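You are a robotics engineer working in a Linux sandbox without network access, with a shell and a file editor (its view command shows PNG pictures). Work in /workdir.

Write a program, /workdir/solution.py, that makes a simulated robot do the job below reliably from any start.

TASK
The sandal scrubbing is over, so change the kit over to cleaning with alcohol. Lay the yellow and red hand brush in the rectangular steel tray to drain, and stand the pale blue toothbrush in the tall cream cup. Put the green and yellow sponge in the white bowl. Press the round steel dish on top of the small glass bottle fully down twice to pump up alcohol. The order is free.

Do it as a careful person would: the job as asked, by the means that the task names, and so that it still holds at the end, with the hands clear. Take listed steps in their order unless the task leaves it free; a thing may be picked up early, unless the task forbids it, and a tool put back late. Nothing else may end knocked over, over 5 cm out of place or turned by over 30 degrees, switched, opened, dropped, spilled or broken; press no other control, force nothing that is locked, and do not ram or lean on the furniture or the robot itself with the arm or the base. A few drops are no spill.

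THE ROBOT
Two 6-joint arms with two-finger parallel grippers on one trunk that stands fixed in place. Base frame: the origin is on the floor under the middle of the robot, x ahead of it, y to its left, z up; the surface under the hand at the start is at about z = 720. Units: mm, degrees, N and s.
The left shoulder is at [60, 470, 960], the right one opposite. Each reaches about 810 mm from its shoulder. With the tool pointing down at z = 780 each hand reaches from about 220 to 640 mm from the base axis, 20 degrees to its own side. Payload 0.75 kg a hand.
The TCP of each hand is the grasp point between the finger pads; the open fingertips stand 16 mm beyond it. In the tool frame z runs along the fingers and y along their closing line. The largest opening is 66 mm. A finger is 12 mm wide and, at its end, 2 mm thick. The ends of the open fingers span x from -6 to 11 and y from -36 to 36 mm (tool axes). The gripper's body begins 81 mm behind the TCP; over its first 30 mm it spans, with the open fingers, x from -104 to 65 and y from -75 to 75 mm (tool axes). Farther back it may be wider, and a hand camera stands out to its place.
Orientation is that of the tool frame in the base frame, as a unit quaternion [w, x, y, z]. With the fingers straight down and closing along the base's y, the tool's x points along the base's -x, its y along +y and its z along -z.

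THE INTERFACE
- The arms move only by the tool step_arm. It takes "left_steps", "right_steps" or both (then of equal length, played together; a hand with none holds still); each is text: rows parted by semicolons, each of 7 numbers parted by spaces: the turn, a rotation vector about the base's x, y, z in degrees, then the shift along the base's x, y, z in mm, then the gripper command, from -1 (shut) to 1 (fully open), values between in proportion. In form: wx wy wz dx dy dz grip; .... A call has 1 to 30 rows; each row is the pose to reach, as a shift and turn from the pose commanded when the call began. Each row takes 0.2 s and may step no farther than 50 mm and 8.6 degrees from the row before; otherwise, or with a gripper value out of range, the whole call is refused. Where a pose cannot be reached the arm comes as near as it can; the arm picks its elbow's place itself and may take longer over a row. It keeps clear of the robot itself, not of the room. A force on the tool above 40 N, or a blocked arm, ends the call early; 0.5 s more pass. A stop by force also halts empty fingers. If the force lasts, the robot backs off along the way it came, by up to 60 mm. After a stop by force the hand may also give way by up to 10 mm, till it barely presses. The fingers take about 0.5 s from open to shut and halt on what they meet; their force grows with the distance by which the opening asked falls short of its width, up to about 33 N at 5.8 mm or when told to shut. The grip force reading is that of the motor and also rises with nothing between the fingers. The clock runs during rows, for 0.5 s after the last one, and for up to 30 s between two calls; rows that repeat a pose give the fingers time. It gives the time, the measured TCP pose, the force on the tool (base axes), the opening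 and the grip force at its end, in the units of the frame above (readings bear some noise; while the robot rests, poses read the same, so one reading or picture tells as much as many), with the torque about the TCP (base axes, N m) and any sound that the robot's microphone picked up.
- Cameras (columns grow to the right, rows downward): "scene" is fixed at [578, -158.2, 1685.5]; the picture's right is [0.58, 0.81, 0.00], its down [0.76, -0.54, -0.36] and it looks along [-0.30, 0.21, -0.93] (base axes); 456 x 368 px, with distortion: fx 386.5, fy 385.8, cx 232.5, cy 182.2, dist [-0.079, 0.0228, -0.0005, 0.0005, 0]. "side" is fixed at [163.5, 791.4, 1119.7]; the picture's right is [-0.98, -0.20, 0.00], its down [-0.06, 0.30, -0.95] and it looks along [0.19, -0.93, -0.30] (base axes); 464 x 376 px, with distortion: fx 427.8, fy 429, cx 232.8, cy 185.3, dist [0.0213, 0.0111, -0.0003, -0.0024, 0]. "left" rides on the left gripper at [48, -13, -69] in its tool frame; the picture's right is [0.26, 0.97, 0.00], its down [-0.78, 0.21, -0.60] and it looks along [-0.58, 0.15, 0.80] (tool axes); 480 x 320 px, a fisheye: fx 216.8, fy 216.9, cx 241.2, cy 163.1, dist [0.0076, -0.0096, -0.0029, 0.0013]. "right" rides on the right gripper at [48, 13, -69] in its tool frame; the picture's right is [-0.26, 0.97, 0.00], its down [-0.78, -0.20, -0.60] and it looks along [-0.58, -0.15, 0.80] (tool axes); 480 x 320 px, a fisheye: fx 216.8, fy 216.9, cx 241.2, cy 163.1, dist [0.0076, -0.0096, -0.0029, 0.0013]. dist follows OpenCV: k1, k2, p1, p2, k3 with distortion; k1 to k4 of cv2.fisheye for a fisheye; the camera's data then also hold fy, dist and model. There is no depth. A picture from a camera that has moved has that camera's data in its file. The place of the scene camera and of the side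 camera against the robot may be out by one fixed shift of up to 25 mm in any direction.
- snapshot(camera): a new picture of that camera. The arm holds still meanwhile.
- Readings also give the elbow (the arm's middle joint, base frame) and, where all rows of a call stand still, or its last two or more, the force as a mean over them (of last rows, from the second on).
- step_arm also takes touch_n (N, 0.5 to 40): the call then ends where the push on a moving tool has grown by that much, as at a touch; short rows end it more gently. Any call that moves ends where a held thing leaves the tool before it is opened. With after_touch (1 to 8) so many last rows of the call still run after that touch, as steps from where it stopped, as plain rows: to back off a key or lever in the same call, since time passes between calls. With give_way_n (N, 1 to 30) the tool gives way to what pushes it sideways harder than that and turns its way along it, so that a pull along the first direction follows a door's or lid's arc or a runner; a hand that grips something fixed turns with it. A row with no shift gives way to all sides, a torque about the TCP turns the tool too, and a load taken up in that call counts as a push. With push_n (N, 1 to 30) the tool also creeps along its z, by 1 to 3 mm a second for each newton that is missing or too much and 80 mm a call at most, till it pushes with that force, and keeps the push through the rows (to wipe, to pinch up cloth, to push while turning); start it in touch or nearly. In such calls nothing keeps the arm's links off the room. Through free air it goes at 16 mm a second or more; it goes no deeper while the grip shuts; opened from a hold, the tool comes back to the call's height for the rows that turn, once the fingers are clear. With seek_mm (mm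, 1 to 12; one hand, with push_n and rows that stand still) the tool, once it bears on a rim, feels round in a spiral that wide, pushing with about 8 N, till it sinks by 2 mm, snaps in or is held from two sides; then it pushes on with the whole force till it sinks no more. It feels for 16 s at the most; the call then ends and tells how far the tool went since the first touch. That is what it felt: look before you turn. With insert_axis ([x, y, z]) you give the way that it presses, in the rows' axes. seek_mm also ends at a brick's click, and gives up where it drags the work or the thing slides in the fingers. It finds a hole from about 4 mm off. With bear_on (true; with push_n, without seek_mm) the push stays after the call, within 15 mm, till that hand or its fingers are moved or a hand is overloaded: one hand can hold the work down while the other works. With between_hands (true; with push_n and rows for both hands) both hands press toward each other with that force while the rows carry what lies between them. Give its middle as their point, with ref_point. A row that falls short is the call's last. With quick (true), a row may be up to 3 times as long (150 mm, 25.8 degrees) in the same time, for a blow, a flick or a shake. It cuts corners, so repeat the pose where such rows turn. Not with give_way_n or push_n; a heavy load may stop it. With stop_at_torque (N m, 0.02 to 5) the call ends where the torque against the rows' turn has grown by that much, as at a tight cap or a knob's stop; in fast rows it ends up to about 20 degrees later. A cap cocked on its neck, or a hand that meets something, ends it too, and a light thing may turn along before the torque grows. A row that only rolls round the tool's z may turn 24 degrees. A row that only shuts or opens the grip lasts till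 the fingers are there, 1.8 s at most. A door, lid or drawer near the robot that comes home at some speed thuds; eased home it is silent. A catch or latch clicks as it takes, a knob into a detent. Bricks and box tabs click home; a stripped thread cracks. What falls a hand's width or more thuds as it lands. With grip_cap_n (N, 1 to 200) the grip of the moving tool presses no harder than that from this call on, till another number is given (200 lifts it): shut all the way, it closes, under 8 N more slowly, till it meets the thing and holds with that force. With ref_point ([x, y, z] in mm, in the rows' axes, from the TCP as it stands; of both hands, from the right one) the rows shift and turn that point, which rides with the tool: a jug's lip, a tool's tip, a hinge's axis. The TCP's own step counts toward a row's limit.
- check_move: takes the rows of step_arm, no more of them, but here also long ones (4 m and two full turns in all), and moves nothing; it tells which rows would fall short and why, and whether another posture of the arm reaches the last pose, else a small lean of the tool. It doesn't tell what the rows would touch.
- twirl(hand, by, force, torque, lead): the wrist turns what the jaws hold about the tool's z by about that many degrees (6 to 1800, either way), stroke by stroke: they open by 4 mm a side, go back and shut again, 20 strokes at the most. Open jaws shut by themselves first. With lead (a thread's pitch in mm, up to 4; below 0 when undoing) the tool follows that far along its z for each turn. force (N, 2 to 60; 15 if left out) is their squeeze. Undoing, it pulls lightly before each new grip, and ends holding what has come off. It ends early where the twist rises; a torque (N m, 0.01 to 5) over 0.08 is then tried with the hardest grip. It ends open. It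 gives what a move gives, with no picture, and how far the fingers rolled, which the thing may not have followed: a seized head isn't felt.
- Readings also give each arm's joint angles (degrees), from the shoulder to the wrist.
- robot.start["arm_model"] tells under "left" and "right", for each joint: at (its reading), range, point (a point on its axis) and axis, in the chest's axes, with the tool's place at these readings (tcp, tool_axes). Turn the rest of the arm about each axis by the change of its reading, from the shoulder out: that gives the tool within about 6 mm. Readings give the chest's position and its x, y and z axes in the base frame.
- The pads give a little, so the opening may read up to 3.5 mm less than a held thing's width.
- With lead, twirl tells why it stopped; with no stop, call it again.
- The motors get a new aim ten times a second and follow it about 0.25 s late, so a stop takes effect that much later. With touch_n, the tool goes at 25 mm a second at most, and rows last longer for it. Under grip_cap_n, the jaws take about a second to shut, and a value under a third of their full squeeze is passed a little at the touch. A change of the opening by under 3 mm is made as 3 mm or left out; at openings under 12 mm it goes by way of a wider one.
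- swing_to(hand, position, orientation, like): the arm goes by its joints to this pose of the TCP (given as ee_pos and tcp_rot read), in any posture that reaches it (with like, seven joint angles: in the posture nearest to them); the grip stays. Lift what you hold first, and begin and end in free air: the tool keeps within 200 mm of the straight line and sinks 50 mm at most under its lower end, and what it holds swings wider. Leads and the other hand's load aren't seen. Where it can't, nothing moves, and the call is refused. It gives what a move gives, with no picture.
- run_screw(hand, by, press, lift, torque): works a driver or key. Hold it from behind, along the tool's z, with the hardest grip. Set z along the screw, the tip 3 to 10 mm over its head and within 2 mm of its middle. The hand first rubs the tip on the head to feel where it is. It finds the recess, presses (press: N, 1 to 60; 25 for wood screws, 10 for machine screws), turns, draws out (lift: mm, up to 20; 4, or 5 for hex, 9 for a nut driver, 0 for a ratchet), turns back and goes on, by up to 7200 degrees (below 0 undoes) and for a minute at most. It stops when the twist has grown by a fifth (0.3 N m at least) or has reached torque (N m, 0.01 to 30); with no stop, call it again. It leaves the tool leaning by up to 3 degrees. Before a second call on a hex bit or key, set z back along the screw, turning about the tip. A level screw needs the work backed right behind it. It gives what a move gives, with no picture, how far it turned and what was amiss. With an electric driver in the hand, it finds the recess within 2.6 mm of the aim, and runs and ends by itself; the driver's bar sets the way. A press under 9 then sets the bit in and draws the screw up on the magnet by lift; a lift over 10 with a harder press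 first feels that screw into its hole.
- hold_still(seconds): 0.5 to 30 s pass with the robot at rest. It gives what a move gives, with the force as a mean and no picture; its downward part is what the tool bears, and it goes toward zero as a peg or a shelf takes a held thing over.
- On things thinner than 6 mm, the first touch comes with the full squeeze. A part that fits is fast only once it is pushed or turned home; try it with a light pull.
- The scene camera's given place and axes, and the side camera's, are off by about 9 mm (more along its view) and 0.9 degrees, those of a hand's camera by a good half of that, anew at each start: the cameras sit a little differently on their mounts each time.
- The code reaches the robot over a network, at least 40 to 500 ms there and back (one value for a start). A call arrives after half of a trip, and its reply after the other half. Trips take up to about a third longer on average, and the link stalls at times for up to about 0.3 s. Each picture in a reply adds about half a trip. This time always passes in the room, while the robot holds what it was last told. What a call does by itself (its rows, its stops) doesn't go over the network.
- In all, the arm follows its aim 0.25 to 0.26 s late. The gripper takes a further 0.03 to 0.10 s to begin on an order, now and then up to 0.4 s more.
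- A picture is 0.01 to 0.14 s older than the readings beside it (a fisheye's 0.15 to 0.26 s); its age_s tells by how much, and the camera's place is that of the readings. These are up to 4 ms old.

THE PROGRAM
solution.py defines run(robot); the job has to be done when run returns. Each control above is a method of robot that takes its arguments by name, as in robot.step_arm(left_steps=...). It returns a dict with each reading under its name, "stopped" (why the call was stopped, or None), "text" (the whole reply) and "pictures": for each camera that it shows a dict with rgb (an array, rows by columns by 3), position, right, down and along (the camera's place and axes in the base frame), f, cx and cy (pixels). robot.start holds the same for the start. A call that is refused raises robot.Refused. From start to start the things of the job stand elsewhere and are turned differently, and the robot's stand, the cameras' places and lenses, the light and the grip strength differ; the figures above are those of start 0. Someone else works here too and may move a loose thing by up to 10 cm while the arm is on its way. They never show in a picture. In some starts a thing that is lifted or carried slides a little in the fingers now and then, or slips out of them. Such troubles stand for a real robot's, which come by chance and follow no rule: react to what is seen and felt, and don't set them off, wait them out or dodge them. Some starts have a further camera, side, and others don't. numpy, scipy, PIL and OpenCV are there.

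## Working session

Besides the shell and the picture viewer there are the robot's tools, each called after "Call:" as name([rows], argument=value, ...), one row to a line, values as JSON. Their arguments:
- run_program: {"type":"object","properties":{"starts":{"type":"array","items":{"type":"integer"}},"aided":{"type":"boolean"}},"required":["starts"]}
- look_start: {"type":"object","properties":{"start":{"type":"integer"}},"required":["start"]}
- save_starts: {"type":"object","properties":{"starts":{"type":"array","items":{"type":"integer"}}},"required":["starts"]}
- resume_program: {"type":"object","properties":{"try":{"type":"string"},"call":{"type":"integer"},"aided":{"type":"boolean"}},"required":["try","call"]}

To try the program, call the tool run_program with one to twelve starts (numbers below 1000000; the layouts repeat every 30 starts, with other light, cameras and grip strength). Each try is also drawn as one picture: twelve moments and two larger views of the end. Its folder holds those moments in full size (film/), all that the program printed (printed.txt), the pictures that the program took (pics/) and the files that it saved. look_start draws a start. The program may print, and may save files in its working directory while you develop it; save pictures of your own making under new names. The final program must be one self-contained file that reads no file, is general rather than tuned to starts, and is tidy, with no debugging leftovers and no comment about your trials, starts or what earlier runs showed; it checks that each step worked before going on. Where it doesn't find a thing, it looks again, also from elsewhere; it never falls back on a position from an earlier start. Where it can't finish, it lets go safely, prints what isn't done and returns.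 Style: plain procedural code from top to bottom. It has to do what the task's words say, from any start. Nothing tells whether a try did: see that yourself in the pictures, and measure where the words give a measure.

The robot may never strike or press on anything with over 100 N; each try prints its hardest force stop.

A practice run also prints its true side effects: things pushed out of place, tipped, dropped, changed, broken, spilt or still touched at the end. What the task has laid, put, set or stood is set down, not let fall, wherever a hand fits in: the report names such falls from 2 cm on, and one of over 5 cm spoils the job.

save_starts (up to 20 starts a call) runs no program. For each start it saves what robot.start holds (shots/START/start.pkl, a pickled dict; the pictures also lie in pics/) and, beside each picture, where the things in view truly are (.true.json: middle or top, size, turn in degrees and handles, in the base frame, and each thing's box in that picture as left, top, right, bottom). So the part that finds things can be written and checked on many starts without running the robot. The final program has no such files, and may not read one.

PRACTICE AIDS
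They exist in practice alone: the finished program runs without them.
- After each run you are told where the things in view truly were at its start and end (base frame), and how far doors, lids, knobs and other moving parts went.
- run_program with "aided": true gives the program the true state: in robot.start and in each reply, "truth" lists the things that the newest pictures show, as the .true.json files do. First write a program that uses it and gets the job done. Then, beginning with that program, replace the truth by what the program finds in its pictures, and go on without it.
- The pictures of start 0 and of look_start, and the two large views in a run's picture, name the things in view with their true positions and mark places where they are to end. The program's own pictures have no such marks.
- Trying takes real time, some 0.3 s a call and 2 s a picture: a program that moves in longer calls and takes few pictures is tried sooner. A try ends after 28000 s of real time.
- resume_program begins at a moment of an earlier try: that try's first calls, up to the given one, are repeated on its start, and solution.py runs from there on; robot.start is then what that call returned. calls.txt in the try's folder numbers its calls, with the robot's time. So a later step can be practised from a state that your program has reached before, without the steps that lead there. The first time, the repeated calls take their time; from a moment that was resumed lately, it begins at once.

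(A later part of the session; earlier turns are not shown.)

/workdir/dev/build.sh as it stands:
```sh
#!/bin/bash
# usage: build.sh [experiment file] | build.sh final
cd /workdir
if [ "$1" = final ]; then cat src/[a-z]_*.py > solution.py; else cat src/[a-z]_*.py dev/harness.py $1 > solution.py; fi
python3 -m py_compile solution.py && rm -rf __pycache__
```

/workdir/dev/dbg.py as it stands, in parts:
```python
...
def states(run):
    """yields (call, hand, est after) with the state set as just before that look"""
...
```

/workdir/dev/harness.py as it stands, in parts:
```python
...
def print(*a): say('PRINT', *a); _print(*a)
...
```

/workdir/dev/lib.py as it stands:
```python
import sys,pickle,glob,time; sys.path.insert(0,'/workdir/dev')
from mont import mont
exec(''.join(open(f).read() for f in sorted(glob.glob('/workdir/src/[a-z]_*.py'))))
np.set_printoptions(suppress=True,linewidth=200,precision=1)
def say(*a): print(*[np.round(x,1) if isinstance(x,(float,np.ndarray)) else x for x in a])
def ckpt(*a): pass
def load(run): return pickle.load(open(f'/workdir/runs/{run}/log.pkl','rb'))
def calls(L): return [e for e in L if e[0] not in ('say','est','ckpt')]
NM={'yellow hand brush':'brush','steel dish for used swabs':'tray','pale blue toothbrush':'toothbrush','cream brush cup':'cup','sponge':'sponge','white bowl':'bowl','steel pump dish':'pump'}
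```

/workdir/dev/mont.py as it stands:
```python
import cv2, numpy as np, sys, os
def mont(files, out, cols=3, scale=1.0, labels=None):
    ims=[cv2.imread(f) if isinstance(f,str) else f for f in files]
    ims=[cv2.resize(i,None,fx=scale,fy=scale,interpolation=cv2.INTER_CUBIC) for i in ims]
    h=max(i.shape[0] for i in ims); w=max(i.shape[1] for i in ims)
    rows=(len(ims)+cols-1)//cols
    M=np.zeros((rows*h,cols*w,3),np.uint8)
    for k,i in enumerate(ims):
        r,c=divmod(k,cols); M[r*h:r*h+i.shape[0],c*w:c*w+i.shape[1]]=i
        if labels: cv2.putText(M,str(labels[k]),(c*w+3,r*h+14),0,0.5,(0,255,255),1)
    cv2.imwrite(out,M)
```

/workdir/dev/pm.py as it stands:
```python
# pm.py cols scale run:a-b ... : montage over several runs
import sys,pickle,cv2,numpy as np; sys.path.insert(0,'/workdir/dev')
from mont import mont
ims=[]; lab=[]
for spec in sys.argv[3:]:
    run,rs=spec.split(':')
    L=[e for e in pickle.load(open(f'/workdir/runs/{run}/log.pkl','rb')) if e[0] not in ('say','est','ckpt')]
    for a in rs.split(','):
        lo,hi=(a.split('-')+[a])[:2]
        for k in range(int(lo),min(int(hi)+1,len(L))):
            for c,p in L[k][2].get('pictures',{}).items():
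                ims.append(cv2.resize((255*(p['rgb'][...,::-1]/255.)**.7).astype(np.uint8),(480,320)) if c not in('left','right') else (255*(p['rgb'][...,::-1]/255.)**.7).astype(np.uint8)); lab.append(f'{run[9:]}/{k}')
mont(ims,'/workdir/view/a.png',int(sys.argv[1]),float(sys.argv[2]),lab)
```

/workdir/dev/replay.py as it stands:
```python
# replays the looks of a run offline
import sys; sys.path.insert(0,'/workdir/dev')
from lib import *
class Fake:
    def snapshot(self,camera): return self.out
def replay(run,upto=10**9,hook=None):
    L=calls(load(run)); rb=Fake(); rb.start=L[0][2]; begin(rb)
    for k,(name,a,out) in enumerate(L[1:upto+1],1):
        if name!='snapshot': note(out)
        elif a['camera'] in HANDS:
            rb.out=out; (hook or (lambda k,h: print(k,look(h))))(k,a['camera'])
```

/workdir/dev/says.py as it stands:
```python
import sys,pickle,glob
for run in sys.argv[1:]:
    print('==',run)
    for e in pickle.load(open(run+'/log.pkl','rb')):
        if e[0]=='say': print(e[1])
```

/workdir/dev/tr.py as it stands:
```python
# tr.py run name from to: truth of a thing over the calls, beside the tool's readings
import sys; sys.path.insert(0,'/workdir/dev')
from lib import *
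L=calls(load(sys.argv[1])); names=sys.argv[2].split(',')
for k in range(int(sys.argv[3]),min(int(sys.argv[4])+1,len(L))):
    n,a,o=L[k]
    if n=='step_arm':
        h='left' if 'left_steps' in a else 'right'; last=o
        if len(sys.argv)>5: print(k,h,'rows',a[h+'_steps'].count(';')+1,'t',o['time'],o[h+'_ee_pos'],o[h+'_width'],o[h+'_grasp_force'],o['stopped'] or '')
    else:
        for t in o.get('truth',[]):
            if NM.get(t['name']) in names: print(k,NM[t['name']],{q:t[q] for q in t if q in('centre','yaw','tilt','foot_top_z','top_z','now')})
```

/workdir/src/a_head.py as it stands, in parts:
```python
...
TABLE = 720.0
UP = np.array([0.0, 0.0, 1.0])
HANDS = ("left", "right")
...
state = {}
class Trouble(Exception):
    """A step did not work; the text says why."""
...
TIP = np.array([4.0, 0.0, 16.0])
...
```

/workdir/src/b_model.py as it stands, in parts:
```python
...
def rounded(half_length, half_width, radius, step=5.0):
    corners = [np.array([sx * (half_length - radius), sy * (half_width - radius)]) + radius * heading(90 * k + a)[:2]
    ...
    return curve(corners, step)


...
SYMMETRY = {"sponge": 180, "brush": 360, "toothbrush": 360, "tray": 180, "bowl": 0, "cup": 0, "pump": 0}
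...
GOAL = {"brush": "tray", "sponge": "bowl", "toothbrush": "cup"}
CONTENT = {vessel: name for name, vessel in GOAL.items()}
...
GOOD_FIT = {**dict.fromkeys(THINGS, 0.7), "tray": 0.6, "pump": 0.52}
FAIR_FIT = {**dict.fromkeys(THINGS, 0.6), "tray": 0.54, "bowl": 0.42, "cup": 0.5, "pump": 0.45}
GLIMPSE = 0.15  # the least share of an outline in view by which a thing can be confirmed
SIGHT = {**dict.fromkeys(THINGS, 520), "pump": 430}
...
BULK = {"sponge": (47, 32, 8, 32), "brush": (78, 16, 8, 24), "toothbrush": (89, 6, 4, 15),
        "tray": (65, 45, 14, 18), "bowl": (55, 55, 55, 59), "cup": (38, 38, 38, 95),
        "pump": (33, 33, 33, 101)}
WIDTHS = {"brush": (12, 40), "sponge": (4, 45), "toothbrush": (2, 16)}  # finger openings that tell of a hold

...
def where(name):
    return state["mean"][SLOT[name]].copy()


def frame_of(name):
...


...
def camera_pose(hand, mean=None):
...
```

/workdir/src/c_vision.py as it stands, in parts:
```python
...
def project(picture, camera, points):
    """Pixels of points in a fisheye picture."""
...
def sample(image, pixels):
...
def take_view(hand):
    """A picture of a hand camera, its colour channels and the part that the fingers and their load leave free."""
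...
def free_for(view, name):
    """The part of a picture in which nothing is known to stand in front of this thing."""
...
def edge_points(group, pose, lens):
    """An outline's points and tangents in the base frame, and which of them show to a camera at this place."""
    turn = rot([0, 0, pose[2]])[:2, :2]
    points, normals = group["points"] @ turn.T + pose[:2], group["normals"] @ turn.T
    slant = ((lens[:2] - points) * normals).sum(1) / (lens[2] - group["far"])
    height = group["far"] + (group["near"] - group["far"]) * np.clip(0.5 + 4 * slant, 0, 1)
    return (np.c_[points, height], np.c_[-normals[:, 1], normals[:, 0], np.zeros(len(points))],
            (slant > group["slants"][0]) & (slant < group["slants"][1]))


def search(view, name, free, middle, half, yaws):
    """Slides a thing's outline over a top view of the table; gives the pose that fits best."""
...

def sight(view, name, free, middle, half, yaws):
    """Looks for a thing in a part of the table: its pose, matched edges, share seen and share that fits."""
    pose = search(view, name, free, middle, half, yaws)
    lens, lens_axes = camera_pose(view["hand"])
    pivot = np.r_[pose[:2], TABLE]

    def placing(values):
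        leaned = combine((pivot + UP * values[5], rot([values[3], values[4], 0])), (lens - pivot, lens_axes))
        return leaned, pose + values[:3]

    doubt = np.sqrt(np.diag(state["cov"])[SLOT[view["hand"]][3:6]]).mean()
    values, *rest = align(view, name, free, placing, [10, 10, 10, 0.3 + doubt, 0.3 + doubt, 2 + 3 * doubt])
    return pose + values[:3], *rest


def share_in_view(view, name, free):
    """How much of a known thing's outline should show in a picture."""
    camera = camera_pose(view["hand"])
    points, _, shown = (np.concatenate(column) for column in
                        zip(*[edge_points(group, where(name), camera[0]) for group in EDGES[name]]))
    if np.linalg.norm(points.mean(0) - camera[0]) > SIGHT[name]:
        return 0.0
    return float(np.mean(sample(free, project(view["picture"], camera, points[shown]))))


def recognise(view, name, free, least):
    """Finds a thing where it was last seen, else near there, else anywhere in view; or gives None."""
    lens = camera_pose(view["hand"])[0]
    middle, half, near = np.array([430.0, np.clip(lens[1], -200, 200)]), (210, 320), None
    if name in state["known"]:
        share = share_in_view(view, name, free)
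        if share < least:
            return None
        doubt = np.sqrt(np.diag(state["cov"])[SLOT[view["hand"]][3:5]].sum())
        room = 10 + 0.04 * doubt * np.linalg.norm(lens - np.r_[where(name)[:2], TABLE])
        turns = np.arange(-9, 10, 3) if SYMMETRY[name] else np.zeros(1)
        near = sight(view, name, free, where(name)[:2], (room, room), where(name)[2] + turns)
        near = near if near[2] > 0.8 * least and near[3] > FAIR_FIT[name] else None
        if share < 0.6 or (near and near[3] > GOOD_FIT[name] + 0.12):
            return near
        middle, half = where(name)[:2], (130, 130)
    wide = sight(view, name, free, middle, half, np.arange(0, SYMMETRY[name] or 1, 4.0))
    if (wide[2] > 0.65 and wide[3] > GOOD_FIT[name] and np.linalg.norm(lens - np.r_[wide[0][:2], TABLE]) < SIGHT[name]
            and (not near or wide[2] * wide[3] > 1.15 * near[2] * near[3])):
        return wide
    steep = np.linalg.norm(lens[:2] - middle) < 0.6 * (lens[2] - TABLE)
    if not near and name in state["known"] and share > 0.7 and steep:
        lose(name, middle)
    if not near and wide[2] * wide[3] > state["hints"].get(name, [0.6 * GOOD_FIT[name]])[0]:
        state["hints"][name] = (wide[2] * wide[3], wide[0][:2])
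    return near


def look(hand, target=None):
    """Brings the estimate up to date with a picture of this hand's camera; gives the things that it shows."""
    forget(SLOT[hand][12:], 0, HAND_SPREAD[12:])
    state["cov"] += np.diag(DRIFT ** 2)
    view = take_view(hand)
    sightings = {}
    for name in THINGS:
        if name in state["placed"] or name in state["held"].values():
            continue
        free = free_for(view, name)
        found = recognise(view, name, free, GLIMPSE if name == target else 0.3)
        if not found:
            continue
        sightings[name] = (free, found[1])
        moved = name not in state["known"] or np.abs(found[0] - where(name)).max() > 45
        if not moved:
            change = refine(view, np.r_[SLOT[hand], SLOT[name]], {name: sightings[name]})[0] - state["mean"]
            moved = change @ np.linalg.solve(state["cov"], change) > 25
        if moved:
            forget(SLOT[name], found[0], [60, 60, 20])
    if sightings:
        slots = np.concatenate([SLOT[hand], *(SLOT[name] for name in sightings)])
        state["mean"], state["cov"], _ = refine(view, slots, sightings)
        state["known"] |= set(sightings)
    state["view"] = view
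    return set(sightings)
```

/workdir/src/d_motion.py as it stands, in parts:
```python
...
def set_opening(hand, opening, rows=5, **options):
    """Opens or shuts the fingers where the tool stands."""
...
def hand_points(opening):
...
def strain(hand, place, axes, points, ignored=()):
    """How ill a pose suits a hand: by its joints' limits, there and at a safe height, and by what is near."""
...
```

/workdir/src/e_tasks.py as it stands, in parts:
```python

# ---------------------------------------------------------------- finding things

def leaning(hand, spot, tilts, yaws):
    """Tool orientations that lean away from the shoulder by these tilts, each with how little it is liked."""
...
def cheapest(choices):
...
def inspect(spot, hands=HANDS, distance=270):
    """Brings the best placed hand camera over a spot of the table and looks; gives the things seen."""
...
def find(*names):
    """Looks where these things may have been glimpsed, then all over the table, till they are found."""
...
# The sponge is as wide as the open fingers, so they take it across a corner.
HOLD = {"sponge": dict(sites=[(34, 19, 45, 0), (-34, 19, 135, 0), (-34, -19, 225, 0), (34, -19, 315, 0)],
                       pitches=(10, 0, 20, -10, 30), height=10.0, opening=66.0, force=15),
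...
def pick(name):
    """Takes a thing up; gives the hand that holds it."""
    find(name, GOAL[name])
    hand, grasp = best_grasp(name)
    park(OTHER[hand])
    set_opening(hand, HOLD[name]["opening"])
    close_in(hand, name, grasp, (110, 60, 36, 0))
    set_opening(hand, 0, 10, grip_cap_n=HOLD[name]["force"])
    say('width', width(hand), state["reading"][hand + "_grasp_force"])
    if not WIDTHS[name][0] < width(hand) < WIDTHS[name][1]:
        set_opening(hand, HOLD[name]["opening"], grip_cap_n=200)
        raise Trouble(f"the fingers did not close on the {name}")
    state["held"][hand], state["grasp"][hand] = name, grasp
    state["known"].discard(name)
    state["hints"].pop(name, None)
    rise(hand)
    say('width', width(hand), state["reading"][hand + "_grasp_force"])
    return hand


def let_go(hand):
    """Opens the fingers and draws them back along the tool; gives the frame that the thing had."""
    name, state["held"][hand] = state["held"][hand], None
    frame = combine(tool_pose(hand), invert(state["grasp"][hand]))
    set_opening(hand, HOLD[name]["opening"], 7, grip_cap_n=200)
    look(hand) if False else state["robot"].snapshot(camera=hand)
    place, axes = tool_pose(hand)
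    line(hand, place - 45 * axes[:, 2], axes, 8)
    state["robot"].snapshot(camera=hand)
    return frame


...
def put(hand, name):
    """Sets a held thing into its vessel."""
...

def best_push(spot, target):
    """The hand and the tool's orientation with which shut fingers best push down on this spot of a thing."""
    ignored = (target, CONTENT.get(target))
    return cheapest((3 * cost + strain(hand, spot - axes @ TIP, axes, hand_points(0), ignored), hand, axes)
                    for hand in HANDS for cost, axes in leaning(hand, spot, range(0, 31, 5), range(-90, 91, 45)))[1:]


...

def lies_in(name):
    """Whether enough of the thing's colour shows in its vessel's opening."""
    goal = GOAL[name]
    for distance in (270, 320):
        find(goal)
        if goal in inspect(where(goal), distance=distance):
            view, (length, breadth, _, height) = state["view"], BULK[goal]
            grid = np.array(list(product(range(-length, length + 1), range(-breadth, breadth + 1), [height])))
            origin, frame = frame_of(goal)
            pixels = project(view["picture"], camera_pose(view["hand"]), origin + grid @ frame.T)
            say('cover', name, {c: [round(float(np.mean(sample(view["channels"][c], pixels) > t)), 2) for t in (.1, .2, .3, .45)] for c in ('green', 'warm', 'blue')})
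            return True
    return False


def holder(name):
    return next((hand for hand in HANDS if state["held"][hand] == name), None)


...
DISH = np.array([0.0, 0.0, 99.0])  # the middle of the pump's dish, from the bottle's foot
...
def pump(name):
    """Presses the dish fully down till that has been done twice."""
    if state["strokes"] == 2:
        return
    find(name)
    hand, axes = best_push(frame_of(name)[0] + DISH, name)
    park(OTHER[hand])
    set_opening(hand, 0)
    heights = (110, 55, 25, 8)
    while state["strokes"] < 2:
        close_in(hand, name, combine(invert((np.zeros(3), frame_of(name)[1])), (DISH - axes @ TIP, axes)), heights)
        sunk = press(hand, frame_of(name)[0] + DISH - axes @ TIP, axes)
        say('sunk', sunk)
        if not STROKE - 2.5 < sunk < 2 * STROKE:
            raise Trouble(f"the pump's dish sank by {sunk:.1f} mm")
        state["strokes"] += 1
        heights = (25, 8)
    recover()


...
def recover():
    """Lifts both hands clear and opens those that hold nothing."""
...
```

```bash
cd /workdir; python3 dev/says.py runs/014_start7 | grep -v " tip " | cut -c1-200; python3 dev/says.py runs/014_start5 runs/014_start6 | grep -E "False|cover|sunk|NOT|LOST|JUMP|STOP|width|vant|real" | cut -c1-200
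```

```text
== runs/014_start7
[8] JUMP sponge [15.7 -9.4 -1.4]
[17] CKPT sponge
[17] plan sponge right 12.5 [-34.  -19.   14.5] [  14.6   -2.2 -133.9]
[21] sponge 110 True off [  0.4  -0.6 110.8] 66.0
[24] sponge 60 True off [-0.6  1.3 58.6] 66.0
[27] sponge 36 True off [-0.1 -1.1 36.9] 66.0
[33] sponge 0 True off [ 0.5 -0.9  1. ] 66.0
[34] width 16.9 5.3
[35] width 7.5 16.4
[35] rest 1.7 [-8.8 15.2 41. ] [ 18.3  31.7 -58.1]
[38] vantage [ 73.2   3.1 107.2] {'bowl', 'cup'}
[42] bowl 74 False off [-8.6 11.9 75.1] 7.4
[44] bowl 29.5 False off [-3.4  4.  29.1] 7.4
[47] bowl 0 True off [-0.2 -0.5  0.5] 7.3
[65] cover sponge {'green': [0.0, 0.0, 0.0, 0.0], 'warm': [0.0, 0.0, 0.0, 0.0], 'blue': [1.0, 0.82, 0.62, 0.0]}
[65] CKPT pump
[69] pump 110 True off [ -1.6  -0.9 110. ] 0.0
[71] pump 55 True off [-0.9  0.4 56.5] 0.0
[74] pump 25 True off [ 0.5 -0.3 25. ] 0.0
[76] pump 8 True off [-0.3 -0.4  8.1] 0.0
[85] STOPPED stopped in row 3 (right hand): the force on the tool passed its limit at 40 N (the readings are from after the stop); the commanded pose is now the measured one
[86] sunk 6.5
[90] pump 25 True off [-0.7 -0.1 25.3] 0.0
[93] pump 8 True off [ 0.2 -0.7  8.2] 0.0
[102] sunk 6.4
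[103] CKPT brush
[103] plan brush left 1.1 [12.  0.  8.] [-15.7  -0.  179.3]
[108] brush 110 True off [ -0.5  -0.1 110.6] 52.0
[110] brush 60 True off [ 0.4 -2.  61.8] 52.0
[112] brush 36 True off [ 0.4  0.2 36.7] 52.0
[114] brush 0 True off [-0.3 -0.7 -0.3] 52.0
[115] width 29.6 26.2
[116] width 29.6 25.4
[116] rest 0.1 [25.  -0.   5.3] [ -4.7   0.  179.9]
[119] vantage [  -1.5 -125.6  124.1] {'toothbrush', 'cup', 'tray'}
[122] tray 33 True off [-0.6  1.6 31.5] 29.6
[125] tray 9.0 True off [-0.6  0.4 10. ] 29.6
[128] tray 0 True off [ 0.4 -0.   0. ] 29.6
[136] cover brush {'green': [0.0, 0.0, 0.0, 0.0], 'warm': [0.35, 0.33, 0.31, 0.29], 'blue': [0.86, 0.73, 0.48, 0.14]}
[136] CKPT toothbrush
[136] plan toothbrush left 7.4 [-10.    0.    1.4] [ 0. 24.  0.]
[141] toothbrush 110 True off [ -1.3   0.8 109.3] 29.6
[144] toothbrush 60 True off [ 1.2 -0.5 62.1] 29.6
[146] toothbrush 36 True off [ 0.7 -0.8 36.3] 29.6
[152] toothbrush 0 True off [ 0.6 -0.5  1.5] 29.1
[153] width 10.3 25.9
[154] width 10.3 26.0
[154] rest 5.6 [13.3 13.3 93.3] [ 27.4 -66.2  39.2]
[157] vantage [ -1.1 -75.5 112.1] {'cup'}
[160] cup 110 False off [ 14.   15.1 109.2] 10.3
[162] cup 47.5 True off [ 4.6  4.8 47. ] 10.3
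[168] PRINT the cup is not where it was
[195] rest 5.6 [  4.9 -18.2  93.3] [-45.5 -59.2 -64.9]
[199] vantage [-75.3   1.3 113.8] {'bowl', 'cup'}
[201] cup 110 False off [  5.2 -17.1 113.9] 10.3
[203] cup 47.5 True off [ 1.5 -9.6 45.2] 10.3
[208] cup 0 True off [-0.4 -0.5  0.4] 10.3
[216] cover toothbrush {'green': [0.0, 0.0, 0.0, 0.0], 'warm': [0.0, 0.0, 0.0, 0.0], 'blue': [0.95, 0.59, 0.27, 0.04]}
[217] real time 506
[29] width 22.1 4.7
[30] width 7.9 15.9
[33] vantage [ -0.5 126.3 105.7] {'bowl'}
[36] bowl 74 False off [12.8  2.6 76.9] 7.6
[39] bowl 29.5 False off [ 5.  1. 29.] 7.6
[43] bowl 0 False off [ 0.   0.2 -0.4] 7.6
[60] cover sponge {'green': [0.0, 0.0, 0.0, 0.0], 'warm': [0.0, 0.0, 0.0, 0.0], 'blue': [1.0, 0.85, 0.6, 0.0]}
[79] sunk 6.6
[93] STOPPED stopped in row 4 (right hand): the force on the tool passed its limit at 41 N (the readings are from after the stop); the commanded pose is now the measured one
[94] sunk 6.4
[111] width 29.4 33.3
[112] width 29.4 33.1
[115] vantage [   0.4 -123.7  124.1] {'tray', 'toothbrush'}
[134] cover brush {'green': [0.0, 0.0, 0.0, 0.0], 'warm': [0.37, 0.34, 0.32, 0.29], 'blue': [0.93, 0.78, 0.52, 0.14]}
[151] width 9.6 33.1
[152] width 9.6 32.7
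[155] vantage [ -64.1 -110.2  114.1] {'cup'}
[157] cup 110 False off [ 20.1   0.6 111.2] 9.2
[171] cover toothbrush {'green': [0.0, 0.0, 0.0, 0.0], 'warm': [0.0, 0.0, 0.0, 0.0], 'blue': [0.98, 0.62, 0.25, 0.03]}
[172] real time 383
[10] JUMP sponge [  6.7 -10.6  -1.1]
[29] width 26.0 4.3
[30] width 10.9 12.4
[33] vantage [-135.1   75.8  106. ] {'bowl', 'tray'}
[37] bowl 74 False off [ 3.6 13.9 74.9] 10.4
[40] bowl 29.5 False off [ 2.7  4.2 29.1] 10.4
[60] cover sponge {'green': [0.0, 0.0, 0.0, 0.0], 'warm': [0.0, 0.0, 0.0, 0.0], 'blue': [1.0, 0.87, 0.59, 0.0]}
[78] sunk 6.8
[90] sunk 6.5
[106] width 29.6 32.6
[107] width 29.6 32.4
[112] vantage [ 61.7 107.4 124.7] {'tray'}
[132] cover brush {'green': [0.0, 0.0, 0.0, 0.0], 'warm': [0.36, 0.33, 0.32, 0.29], 'blue': [0.89, 0.74, 0.48, 0.12]}
[145] NOT THERE [ 2.  -0.1  3.1]
[147] width 10.1 31.9
[148] width 10.1 31.7
[151] vantage [-35.2 -66.1 111.2] {'cup'}
[170] cover toothbrush {'green': [0.0, 0.0, 0.0, 0.0], 'warm': [0.0, 0.0, 0.0, 0.0], 'blue': [1.0, 0.65, 0.31, 0.04]}
[171] real time 400
```

View /workdir/runs/014_start7/film.png

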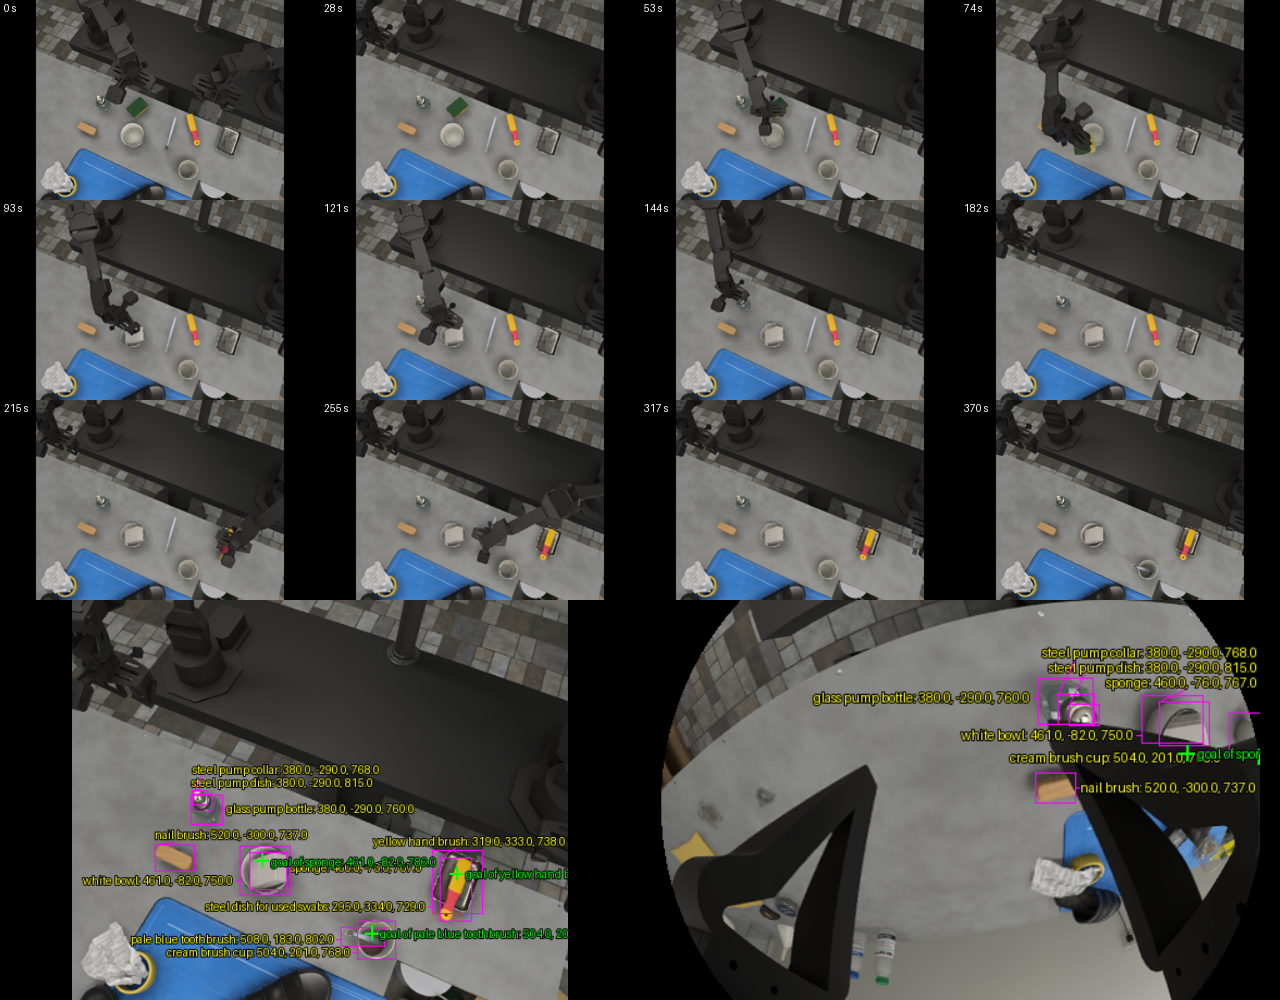

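```bash
cd /workdir && python3 dev/pm.py 4 0.65 014_start7:33-65,168 014_start5:43-60 014_start6:60; python3 dev/tr.py 014_start7 sponge 33 65 | cut -c1-120
```

```text
33 sponge {'centre': [323.0, -130.0, 736.0], 'top_z': 752.0}
36 sponge {'centre': [324.0, -130.0, 854.0], 'top_z': 876.0}
38 sponge {'centre': [529.0, -69.0, 873.0], 'top_z': 915.0}
42 sponge {'centre': [447.0, -60.0, 842.0], 'top_z': 883.0}
44 sponge {'centre': [452.0, -68.0, 797.0], 'top_z': 837.0}
47 sponge {'centre': [458.0, -72.0, 771.0], 'top_z': 813.0}
49 sponge {'centre': [459.0, -75.0, 768.0], 'top_z': 812.0}
51 sponge {'centre': [459.0, -75.0, 768.0], 'top_z': 812.0}
57 sponge {'centre': [459.0, -75.0, 768.0], 'top_z': 812.0}
59 sponge {'centre': [461.0, -73.0, 757.0], 'top_z': 799.0}
61 sponge {'centre': [460.0, -76.0, 767.0], 'top_z': 811.0}
65 sponge {'centre': [460.0, -76.0, 767.0], 'top_z': 811.0}
```

View /workdir/view/a.png

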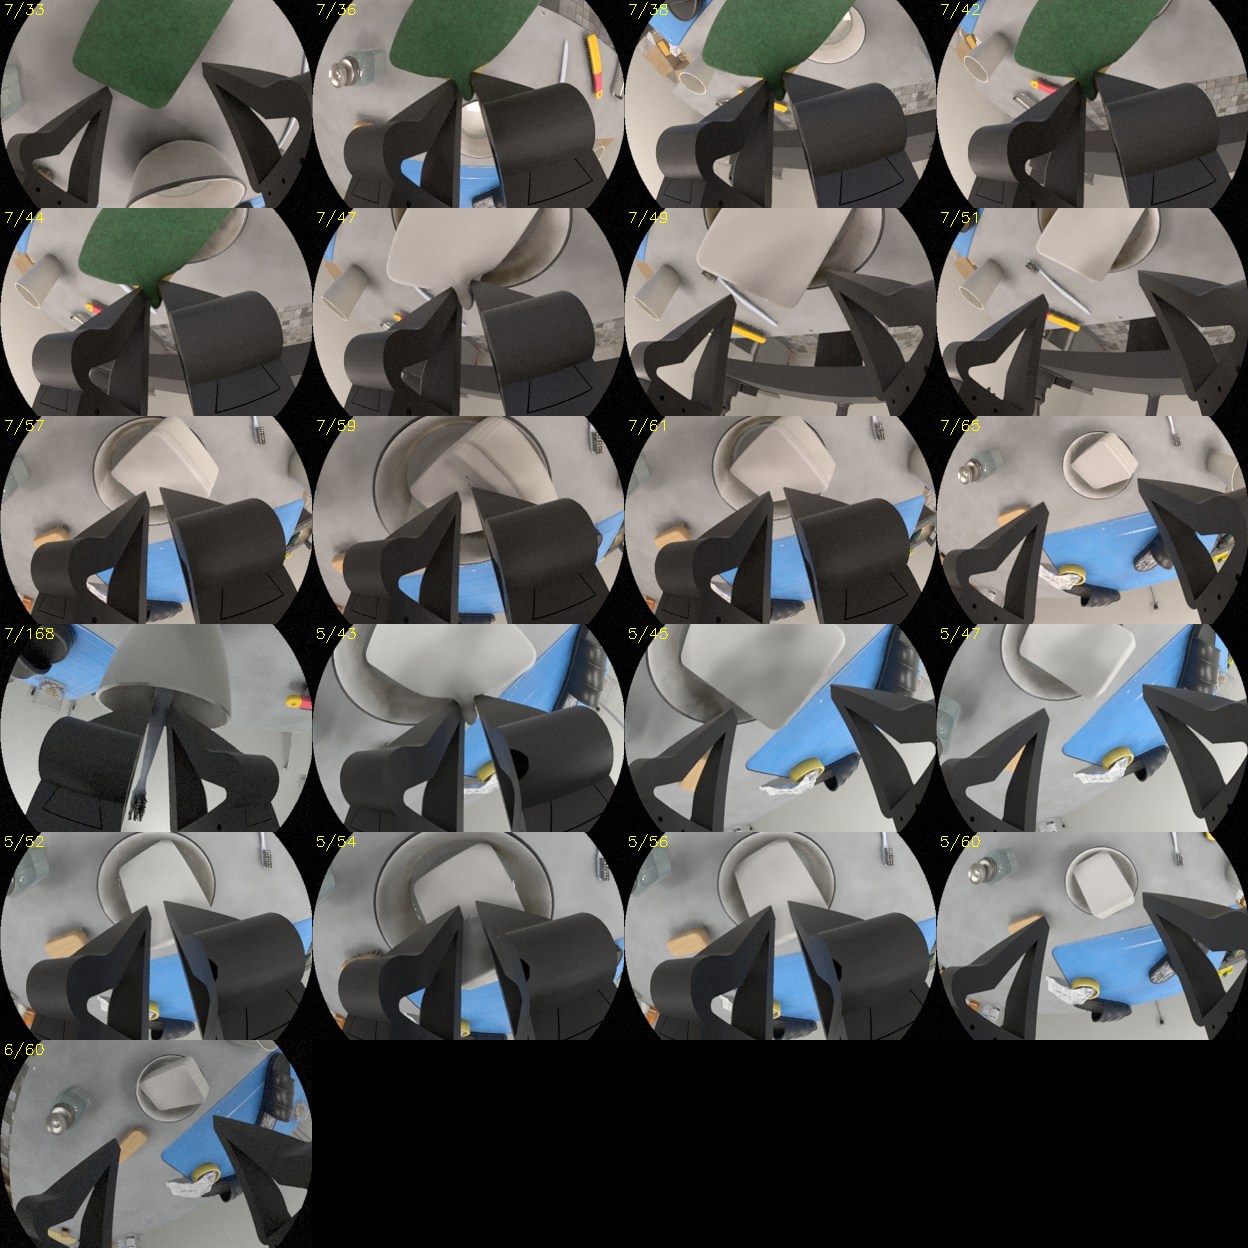

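```bash
cd /workdir && cat > dev/ends.py <<'E'
# crops round each vessel in the check pictures
import sys; sys.path.insert(0,'/workdir/dev')
from dbg import *
def checks(run):
    ks={int(e[1][1:].split(']')[0]):e[1].split()[2] for e in load(run) if e[0]=='say' and ' cover ' in e[1]}
    for k,h,e,out in states(run):
        if k in ks:
            state.update({q:copy.deepcopy(v) for q,v in e.items() if q in('mean','cov','known')})
            yield k,ks[k],take_view(h)
if __name__=='__main__':
    ims=[];lab=[]
    for run in sys.argv[1:]:
        for k,n,v in checks(run):
            c=project(v['picture'],camera_pose(v['hand']),frame_of(GOAL[n])[0]+UP*BULK[GOAL[n]][3])
            im=(255*(v['picture']['rgb'][...,::-1]/255.)**.7).astype(np.uint8)
            ims.append(cv2.resize(cv2.getRectSubPix(im,(200,200),tuple(c.astype(float))),(400,400),interpolation=cv2.INTER_CUBIC)); lab.append(f'{run[9:]}/{k}')
    mont(ims,'/workdir/view/a.png',3,1.0,lab)
E
python3 dev/ends.py 014_start5 014_start6 014_start7
```

```text
(no output)
```

View /workdir/view/a.png

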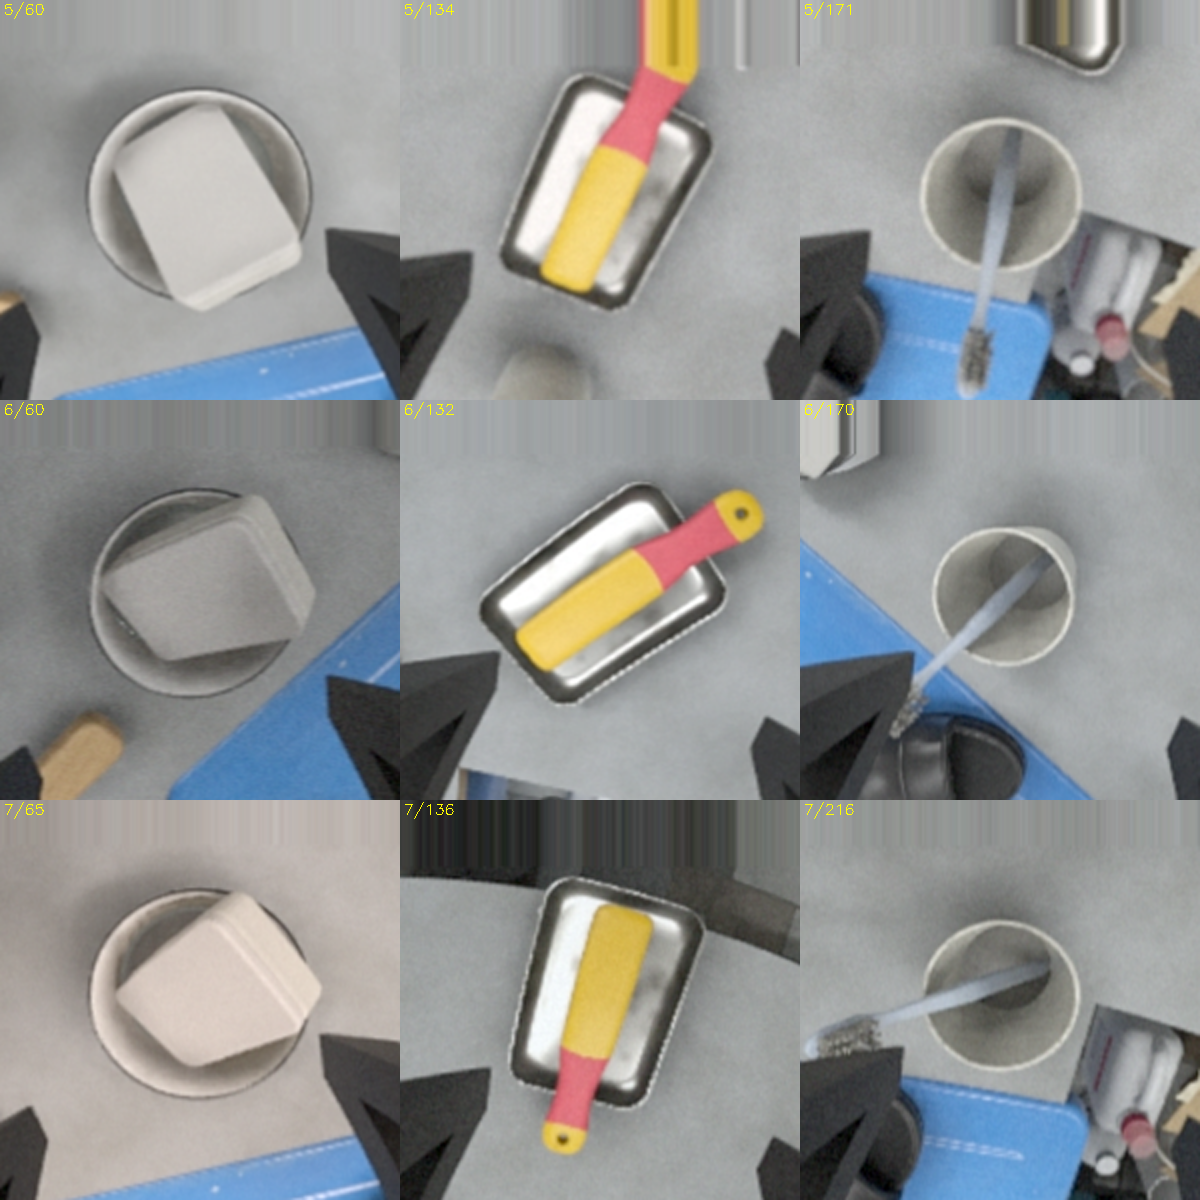

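```bash
cd /workdir && cat > dev/cover.py <<'E'
import sys; sys.path.insert(0,'/workdir/dev')
from dbg import *
np.set_printoptions(precision=3)
def measures(view,goal):
    origin,frame=frame_of(goal); L,B,_,H=BULK[goal]
    rim=rounded(*BULK[goal][:3],2.0)[0]
    pts=np.array([np.c_[rim*s,np.full(len(rim),H)] for s in np.arange(0.3,0.86,0.05)])
    px=project(view['picture'],camera_pose(view['hand']),origin+pts@frame.T)
    if sample(view['free'],px).mean()<.95: return None
    c={k:sample(v,px) for k,v in view['channels'].items()}
    if goal=='tray': return [np.mean(c['warm']>t) for t in (.2,.3)]
    if goal=='cup': return [np.mean(c['warm']<-t) for t in (0,.015,.03,.045)]
    l=c['light']/np.median(c['light']); d=np.abs(np.roll(l,2,1)-2*l+np.roll(l,-2,1))
    return [np.mean(c['green']>.08)]+[np.mean(d>t) for t in (.03,.05,.08)]+[np.median(d.max(1)[-6:])]
for run in sys.argv[1:]:
    for k,h,e,out in states(run):
        keep={q:state[q] for q in('mean','cov','known')}
        state.update({q:copy.deepcopy(v) for q,v in e.items() if q in('mean','cov','known')})
        lens=camera_pose(h)[0]; v=None
        for g in CONTENT:
            if g in e['known'] and np.linalg.norm(lens[:2]-where(g)[:2])<0.5*(lens[2]-TABLE) and 200<lens[2]-TABLE<420:
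                v=v or take_view(h); m=measures(v,g)
                full=CONTENT[g] in e.get('placed',e.get('stowed',()))
                if m: print(g,'FULL ' if full else 'empty',run,k,np.round(m,3),round(np.linalg.norm(lens[:2]-where(g)[:2])/(lens[2]-TABLE),2))
        state.update(keep)
E
python3 dev/cover.py 014_start5 014_start6 014_start7 009_start1 009_start2 009_start3 009_start4 | sort > /tmp/c.txt; wc -l /tmp/c.txt; grep -E "^(bowl|cup)" /tmp/c.txt | head -70; grep ^tray /tmp/c.txt | awk 'NR%4==0'
```

```text
64 /tmp/c.txt
bowl FULL  014_start5 60 [0.    0.13  0.084 0.059 0.287] 0.2
bowl FULL  014_start6 60 [0.    0.313 0.156 0.077 0.326] 0.3
bowl FULL  014_start7 186 [0.    0.132 0.067 0.029 0.174] 0.49
bowl FULL  014_start7 195 [0.    0.216 0.107 0.044 0.223] 0.45
bowl FULL  014_start7 196 [0.    0.231 0.105 0.047 0.215] 0.45
bowl FULL  014_start7 65 [0.    0.166 0.094 0.053 0.267] 0.2
bowl empty 009_start1 135 [0.881 0.642 0.455 0.266 1.332] 0.19
bowl empty 009_start2 129 [0.168 0.434 0.271 0.182 0.615] 0.18
bowl empty 009_start2 185 [0.372 0.28  0.179 0.118 0.441] 0.32
bowl empty 009_start2 221 [0.418 0.325 0.192 0.112 0.462] 0.34
bowl empty 009_start2 251 [0.144 0.432 0.302 0.226 0.488] 0.28
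bowl empty 009_start2 253 [0.35  0.294 0.186 0.12  0.421] 0.31
bowl empty 009_start2 289 [0.425 0.318 0.188 0.11  0.401] 0.34
bowl empty 009_start2 319 [0.347 0.288 0.181 0.121 0.414] 0.31
bowl empty 009_start3 133 [0.    0.144 0.089 0.071 0.505] 0.43
bowl empty 009_start4 153 [0.694 0.702 0.528 0.325 1.131] 0.28
cup FULL  014_start5 171 [0.17  0.14  0.098 0.072] 0.18
cup FULL  014_start6 170 [0.174 0.146 0.116 0.084] 0.25
cup FULL  014_start7 216 [0.196 0.173 0.139 0.1  ] 0.17
cup empty 009_start2 174 [0. 0. 0. 0.] 0.33
cup empty 009_start2 206 [0. 0. 0. 0.] 0.12
cup empty 009_start2 242 [0. 0. 0. 0.] 0.32
cup empty 009_start2 274 [0. 0. 0. 0.] 0.24
cup empty 009_start2 308 [0. 0. 0. 0.] 0.33
cup empty 009_start2 340 [0. 0. 0. 0.] 0.23
cup empty 009_start3 177 [0.179 0.153 0.103 0.075] 0.18
cup empty 009_start3 57 [0. 0. 0. 0.] 0.39
cup empty 009_start3 68 [0. 0. 0. 0.] 0.37
cup empty 009_start4 194 [0.227 0.196 0.163 0.116] 0.47
cup empty 014_start7 191 [0. 0. 0. 0.] 0.46
tray FULL  014_start7 175 [0.444 0.389] 0.44
tray empty 009_start1 163 [0.408 0.371] 0.5
tray empty 009_start1 85 [0.405 0.374] 0.2
tray empty 009_start2 226 [0.411 0.387] 0.16
tray empty 009_start2 6 [0. 0.] 0.25
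tray empty 009_start3 6 [0. 0.] 0.38
tray empty 014_start5 6 [0. 0.] 0.33
tray empty 014_start7 2 [0. 0.] 0.26
```

```bash
cd /workdir && sed -e 's/<0.5\*(lens/<0.95*(lens/; s/200<lens\[2\]-TABLE<420/150<lens[2]-TABLE<420/; s/for g in CONTENT:/for g in ["bowl"]:/' dev/cover.py > /tmp/cover2.py && python3 /tmp/cover2.py 014_start5 014_start6 014_start7 009_start1 009_start2 009_start3 009_start4 008_start0 008_start1 008_start3 005_start0 2>&1 | awk '$2=="FULL" || $4<100' | sort | head -50
```

```text
bowl FULL  014_start5 60 [0.    0.13  0.084 0.059 0.287] 0.2
bowl FULL  014_start6 60 [0.    0.313 0.156 0.077 0.326] 0.3
bowl FULL  014_start6 63 [0.    0.192 0.082 0.043 0.161] 0.67
bowl FULL  014_start7 186 [0.    0.132 0.067 0.029 0.174] 0.49
bowl FULL  014_start7 193 [0.    0.218 0.119 0.055 0.199] 0.82
bowl FULL  014_start7 195 [0.    0.218 0.102 0.049 0.234] 0.45
bowl FULL  014_start7 196 [0.    0.228 0.11  0.051 0.262] 0.45
bowl FULL  014_start7 65 [0.    0.166 0.094 0.053 0.267] 0.2
bowl empty 005_start0 16 [0.    0.035 0.011 0.    0.062] 0.55
bowl empty 005_start0 18 [0.    0.033 0.009 0.001 0.063] 0.85
bowl empty 005_start0 69 [0.011 0.19  0.074 0.039 0.137] 0.24
bowl empty 005_start0 9 [0.    0.053 0.02  0.006 0.097] 0.62
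bowl empty 008_start0 1 [0.    0.061 0.023 0.004 0.086] 0.56
bowl empty 008_start0 7 [0.    0.109 0.048 0.02  0.179] 0.77
bowl empty 008_start1 2 [0.    0.053 0.017 0.004 0.074] 0.62
bowl empty 008_start3 8 [0.    0.087 0.037 0.016 0.145] 0.89
bowl empty 009_start1 15 [0.    0.045 0.019 0.006 0.088] 0.65
bowl empty 009_start1 17 [0.    0.048 0.019 0.004 0.088] 0.75
bowl empty 009_start2 17 [0.    0.045 0.013 0.001 0.071] 0.62
bowl empty 009_start3 10 [0.    0.092 0.038 0.014 0.117] 0.72
bowl empty 009_start3 20 [0.    0.077 0.038 0.017 0.153] 0.93
bowl empty 009_start3 24 [0.    0.072 0.034 0.015 0.133] 0.91
bowl empty 009_start4 17 [0.    0.066 0.021 0.008 0.105] 0.8
bowl empty 014_start5 17 [0.    0.055 0.026 0.007 0.085] 0.59
bowl empty 014_start6 17 [0.    0.125 0.034 0.007 0.099] 0.66
bowl empty 014_start6 33 [0.07  0.227 0.12  0.071 0.515] 0.74
bowl empty 014_start7 17 [0.    0.052 0.023 0.004 0.096] 0.54
bowl empty 014_start7 21 [0.001 0.193 0.095 0.052 0.241] 0.61
bowl empty 014_start7 24 [0.    0.188 0.091 0.042 0.243] 0.81
```

```bash
cd /workdir && cat > dev/ed.py <<'E'
def sub(f,a,b,n=1):
    f='/workdir/'+f; s=open(f).read(); assert s.count(a)>=1,(f,a); assert n==0 or s.count(a)==1,('many',f,a); open(f,'w').write(s.replace(a,b))
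def cut(f,a,b,new=''):
    f='/workdir/'+f; s=open(f).read(); i=s.index(a); j=s.index(b,i); open(f,'w').write(s[:i]+new+s[j:])
E
python3 - <<'E'
import sys; sys.path.insert(0,'/workdir/dev')
from ed import *
f='src/c_vision.py'
sub(f,'''/ (lens[2] - group["far"])
    height''','''/ max(lens[2] - group["far"], 1.0)
    slant = slant.clip(-8, 8)
    height''')
sub(f,'''def sight(view, name, free, middle, half, yaws):
    """Looks for a thing in a part of the table: its pose, matched edges, share seen and share that fits."""
    pose = search(view, name, free, middle, half, yaws)
''','''def sight(view, name, free, pose):
    """Fits a thing's outline from a rough pose: its pose, matched edges, share seen and share that fits."""
''')
sub(f,'''        near = sight(view, name, free, where(name)[:2], (room, room), where(name)[2] + turns)
''','''        poses = (where(name), search(view, name, free, where(name)[:2], (room, room), where(name)[2] + turns))
        near = max((sight(view, name, free, pose) for pose in poses), key=lambda found: found[2] * found[3] ** 2)
''')
sub(f,'wide = sight(view, name, free, middle, half, np.arange(0, SYMMETRY[name] or 1, 4.0))','wide = sight(view, name, free, search(view, name, free, middle, half, np.arange(0, SYMMETRY[name] or 1, 4.0)))')
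sub(f,'''    if np.linalg.norm(points.mean(0) - camera[0]) > SIGHT[name]:''','''    if not shown.any() or np.linalg.norm(points.mean(0) - camera[0]) > SIGHT[name]:''')
sub(f,'''def look(hand, target=None):''','''def shows_inside(view, name):
    """Whether a picture from above shows a thing in its vessel's opening; None if the fingers are in the way."""
    (origin, frame), (*outline, height) = frame_of(GOAL[name]), BULK[GOAL[name]]
    rim = rounded(*outline, 2.0)[0]
    rings = np.array([np.c_[rim * scale, np.full(len(rim), height)] for scale in np.arange(0.3, 0.86, 0.05)])
    pixels = project(view["picture"], camera_pose(view["hand"]), origin + rings @ frame.T)
    if sample(view["free"], pixels).mean() < 0.98:
        return None
    warm, light = sample(view["channels"]["warm"], pixels), sample(view["channels"]["light"], pixels)
    # The sponge may look as pale as the bowl, but its straight edges cut across the rings.
    steps = np.abs(np.roll(light, 2, 1) - 2 * light + np.roll(light, -2, 1)) / np.median(light)
    say('cover', name, [round(float(np.mean(m)), 3) for m in (warm > 0.3, warm < -0.015, steps > 0.08)])
    return bool({"brush": np.mean(warm > 0.3) > 0.22, "toothbrush": np.mean(warm < -0.015) > 0.05,
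                 "sponge": np.mean(steps > 0.08) > 0.02}[name])


def look(hand, target=None):''')
f='src/e_tasks.py'
cut(f,'def best_push','def holder','''def lies_in(name):
    """Looks from above whether a thing is in its vessel."""
    for distance in (270, 320, 240):
        find(GOAL[name])
        if GOAL[name] in inspect(where(GOAL[name]), distance=distance):
            inside = shows_inside(state["view"], name)
            if inside is not None:
                return inside
    return False


''')
cut(f,'''    goal = GOAL[name]
    outside''','# ------','''    goal = GOAL[name]
    outside = name in state["known"] and np.linalg.norm((where(name) - where(goal))[:2]) > 40
    if not holder(name) and not outside and lies_in(name):
        state["known"].discard(name)
        state["placed"].setdefault(name, frame_of(goal))
        return
    state["placed"].pop(name, None)
    put(holder(name) or pick(name), name)
    recover()
    if not lies_in(name):
        raise Trouble(f"the {name} is not seen in the {goal}")


''')
sub(f,'''    hand, axes = best_push(frame_of(name)[0] + DISH, name)
''','''    spot = frame_of(name)[0] + DISH
    _, hand, axes = cheapest((3 * cost + strain(hand, spot - axes @ TIP, axes, hand_points(0), (name,)), hand, axes)
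                             for hand in HANDS
                             for cost, axes in leaning(hand, spot, range(0, 21, 5), range(-90, 91, 45)))
''')
sub(f,'[(34, 19, 45, 0), (-34, 19, 135, 0), (-34, -19, 225, 0), (34, -19, 315, 0)]','[(33, 18, 45, 0), (-33, 18, 135, 0), (-33, -18, 225, 0), (33, -18, 315, 0)]')
sub(f,'set_opening(hand, 0, 10, grip','set_opening(hand, 0, 16, grip')
sub(f,'''    look(hand) if False else state["robot"].snapshot(camera=hand)
''','')
sub('src/b_model.py','"sponge": (4, 45)','"sponge": (2, 45)')
E
dev/build.sh; sed -i 's/sight(v,n,free,\(.*\))$/sight(v,n,free,search(v,n,free,\1))/' dev/stat.py; grep -n "sight(" dev/stat.py; python3 - <<'E'
import sys; sys.path.insert(0,'/workdir/dev')
from dbg import *
import lib
for k,h,e,out in states('014_start7'):
    if k in (162,168,208,42,44,47):
        keep=copy.deepcopy({q:state[q] for q in('mean','cov','known')})
        g='cup' if k>100 else 'bowl'; v=take_view(h); fr=free_for(v,g); f=recognise(v,g,fr,.15); print(k,share_in_view(v,g,fr),f and (f[0]-where(g),f[2],f[3]))
        state.update(keep)
E
```

```text
19:            a=sight(v,n,free,search(v,n,free,where(n)[:2],(14,14),where(n)[2]+turns))
20:            b=sight(v,n,free,search(v,n,free,where(n)[:2]+rng.uniform(40,100)*heading(rng.uniform(0,360))[:2],(14,14),where(n)[2]+turns))
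21:            c=sight(v,n,free,search(v,n,free,np.array([430.0,np.clip(lens[1],-200,200)]),(210,320),np.arange(0,SYMMETRY[n] or 1,4.0)))
42 0.0 None
44 0.11570247933884298 None
47 0.1652892561983471 (array([ 0. ,  0.6, -0.3]), np.float64(0.1652892561983471), np.float64(0.8))
162 0.5862068965517241 (array([-0.3,  0.5,  1.5]), np.float64(0.603448275862069), np.float64(0.9428571428571428))
168 0.5172413793103449 (array([-0.6, -0.4,  0. ]), np.float64(0.5), np.float64(0.5172413793103449))
208 0.43103448275862066 (array([-0.2, -0.3,  0.6]), np.float64(0.41379310344827586), np.float64(0.625))
```

```bash
cd /workdir && sed -i 's/"bowl": 0.42, "cup": 0.5,/"bowl": 0.4, "cup": 0.4,/; s/^GLIMPSE = 0.15/GLIMPSE = 0.12/' src/b_model.py && dev/build.sh
```

```text
(no output)
```

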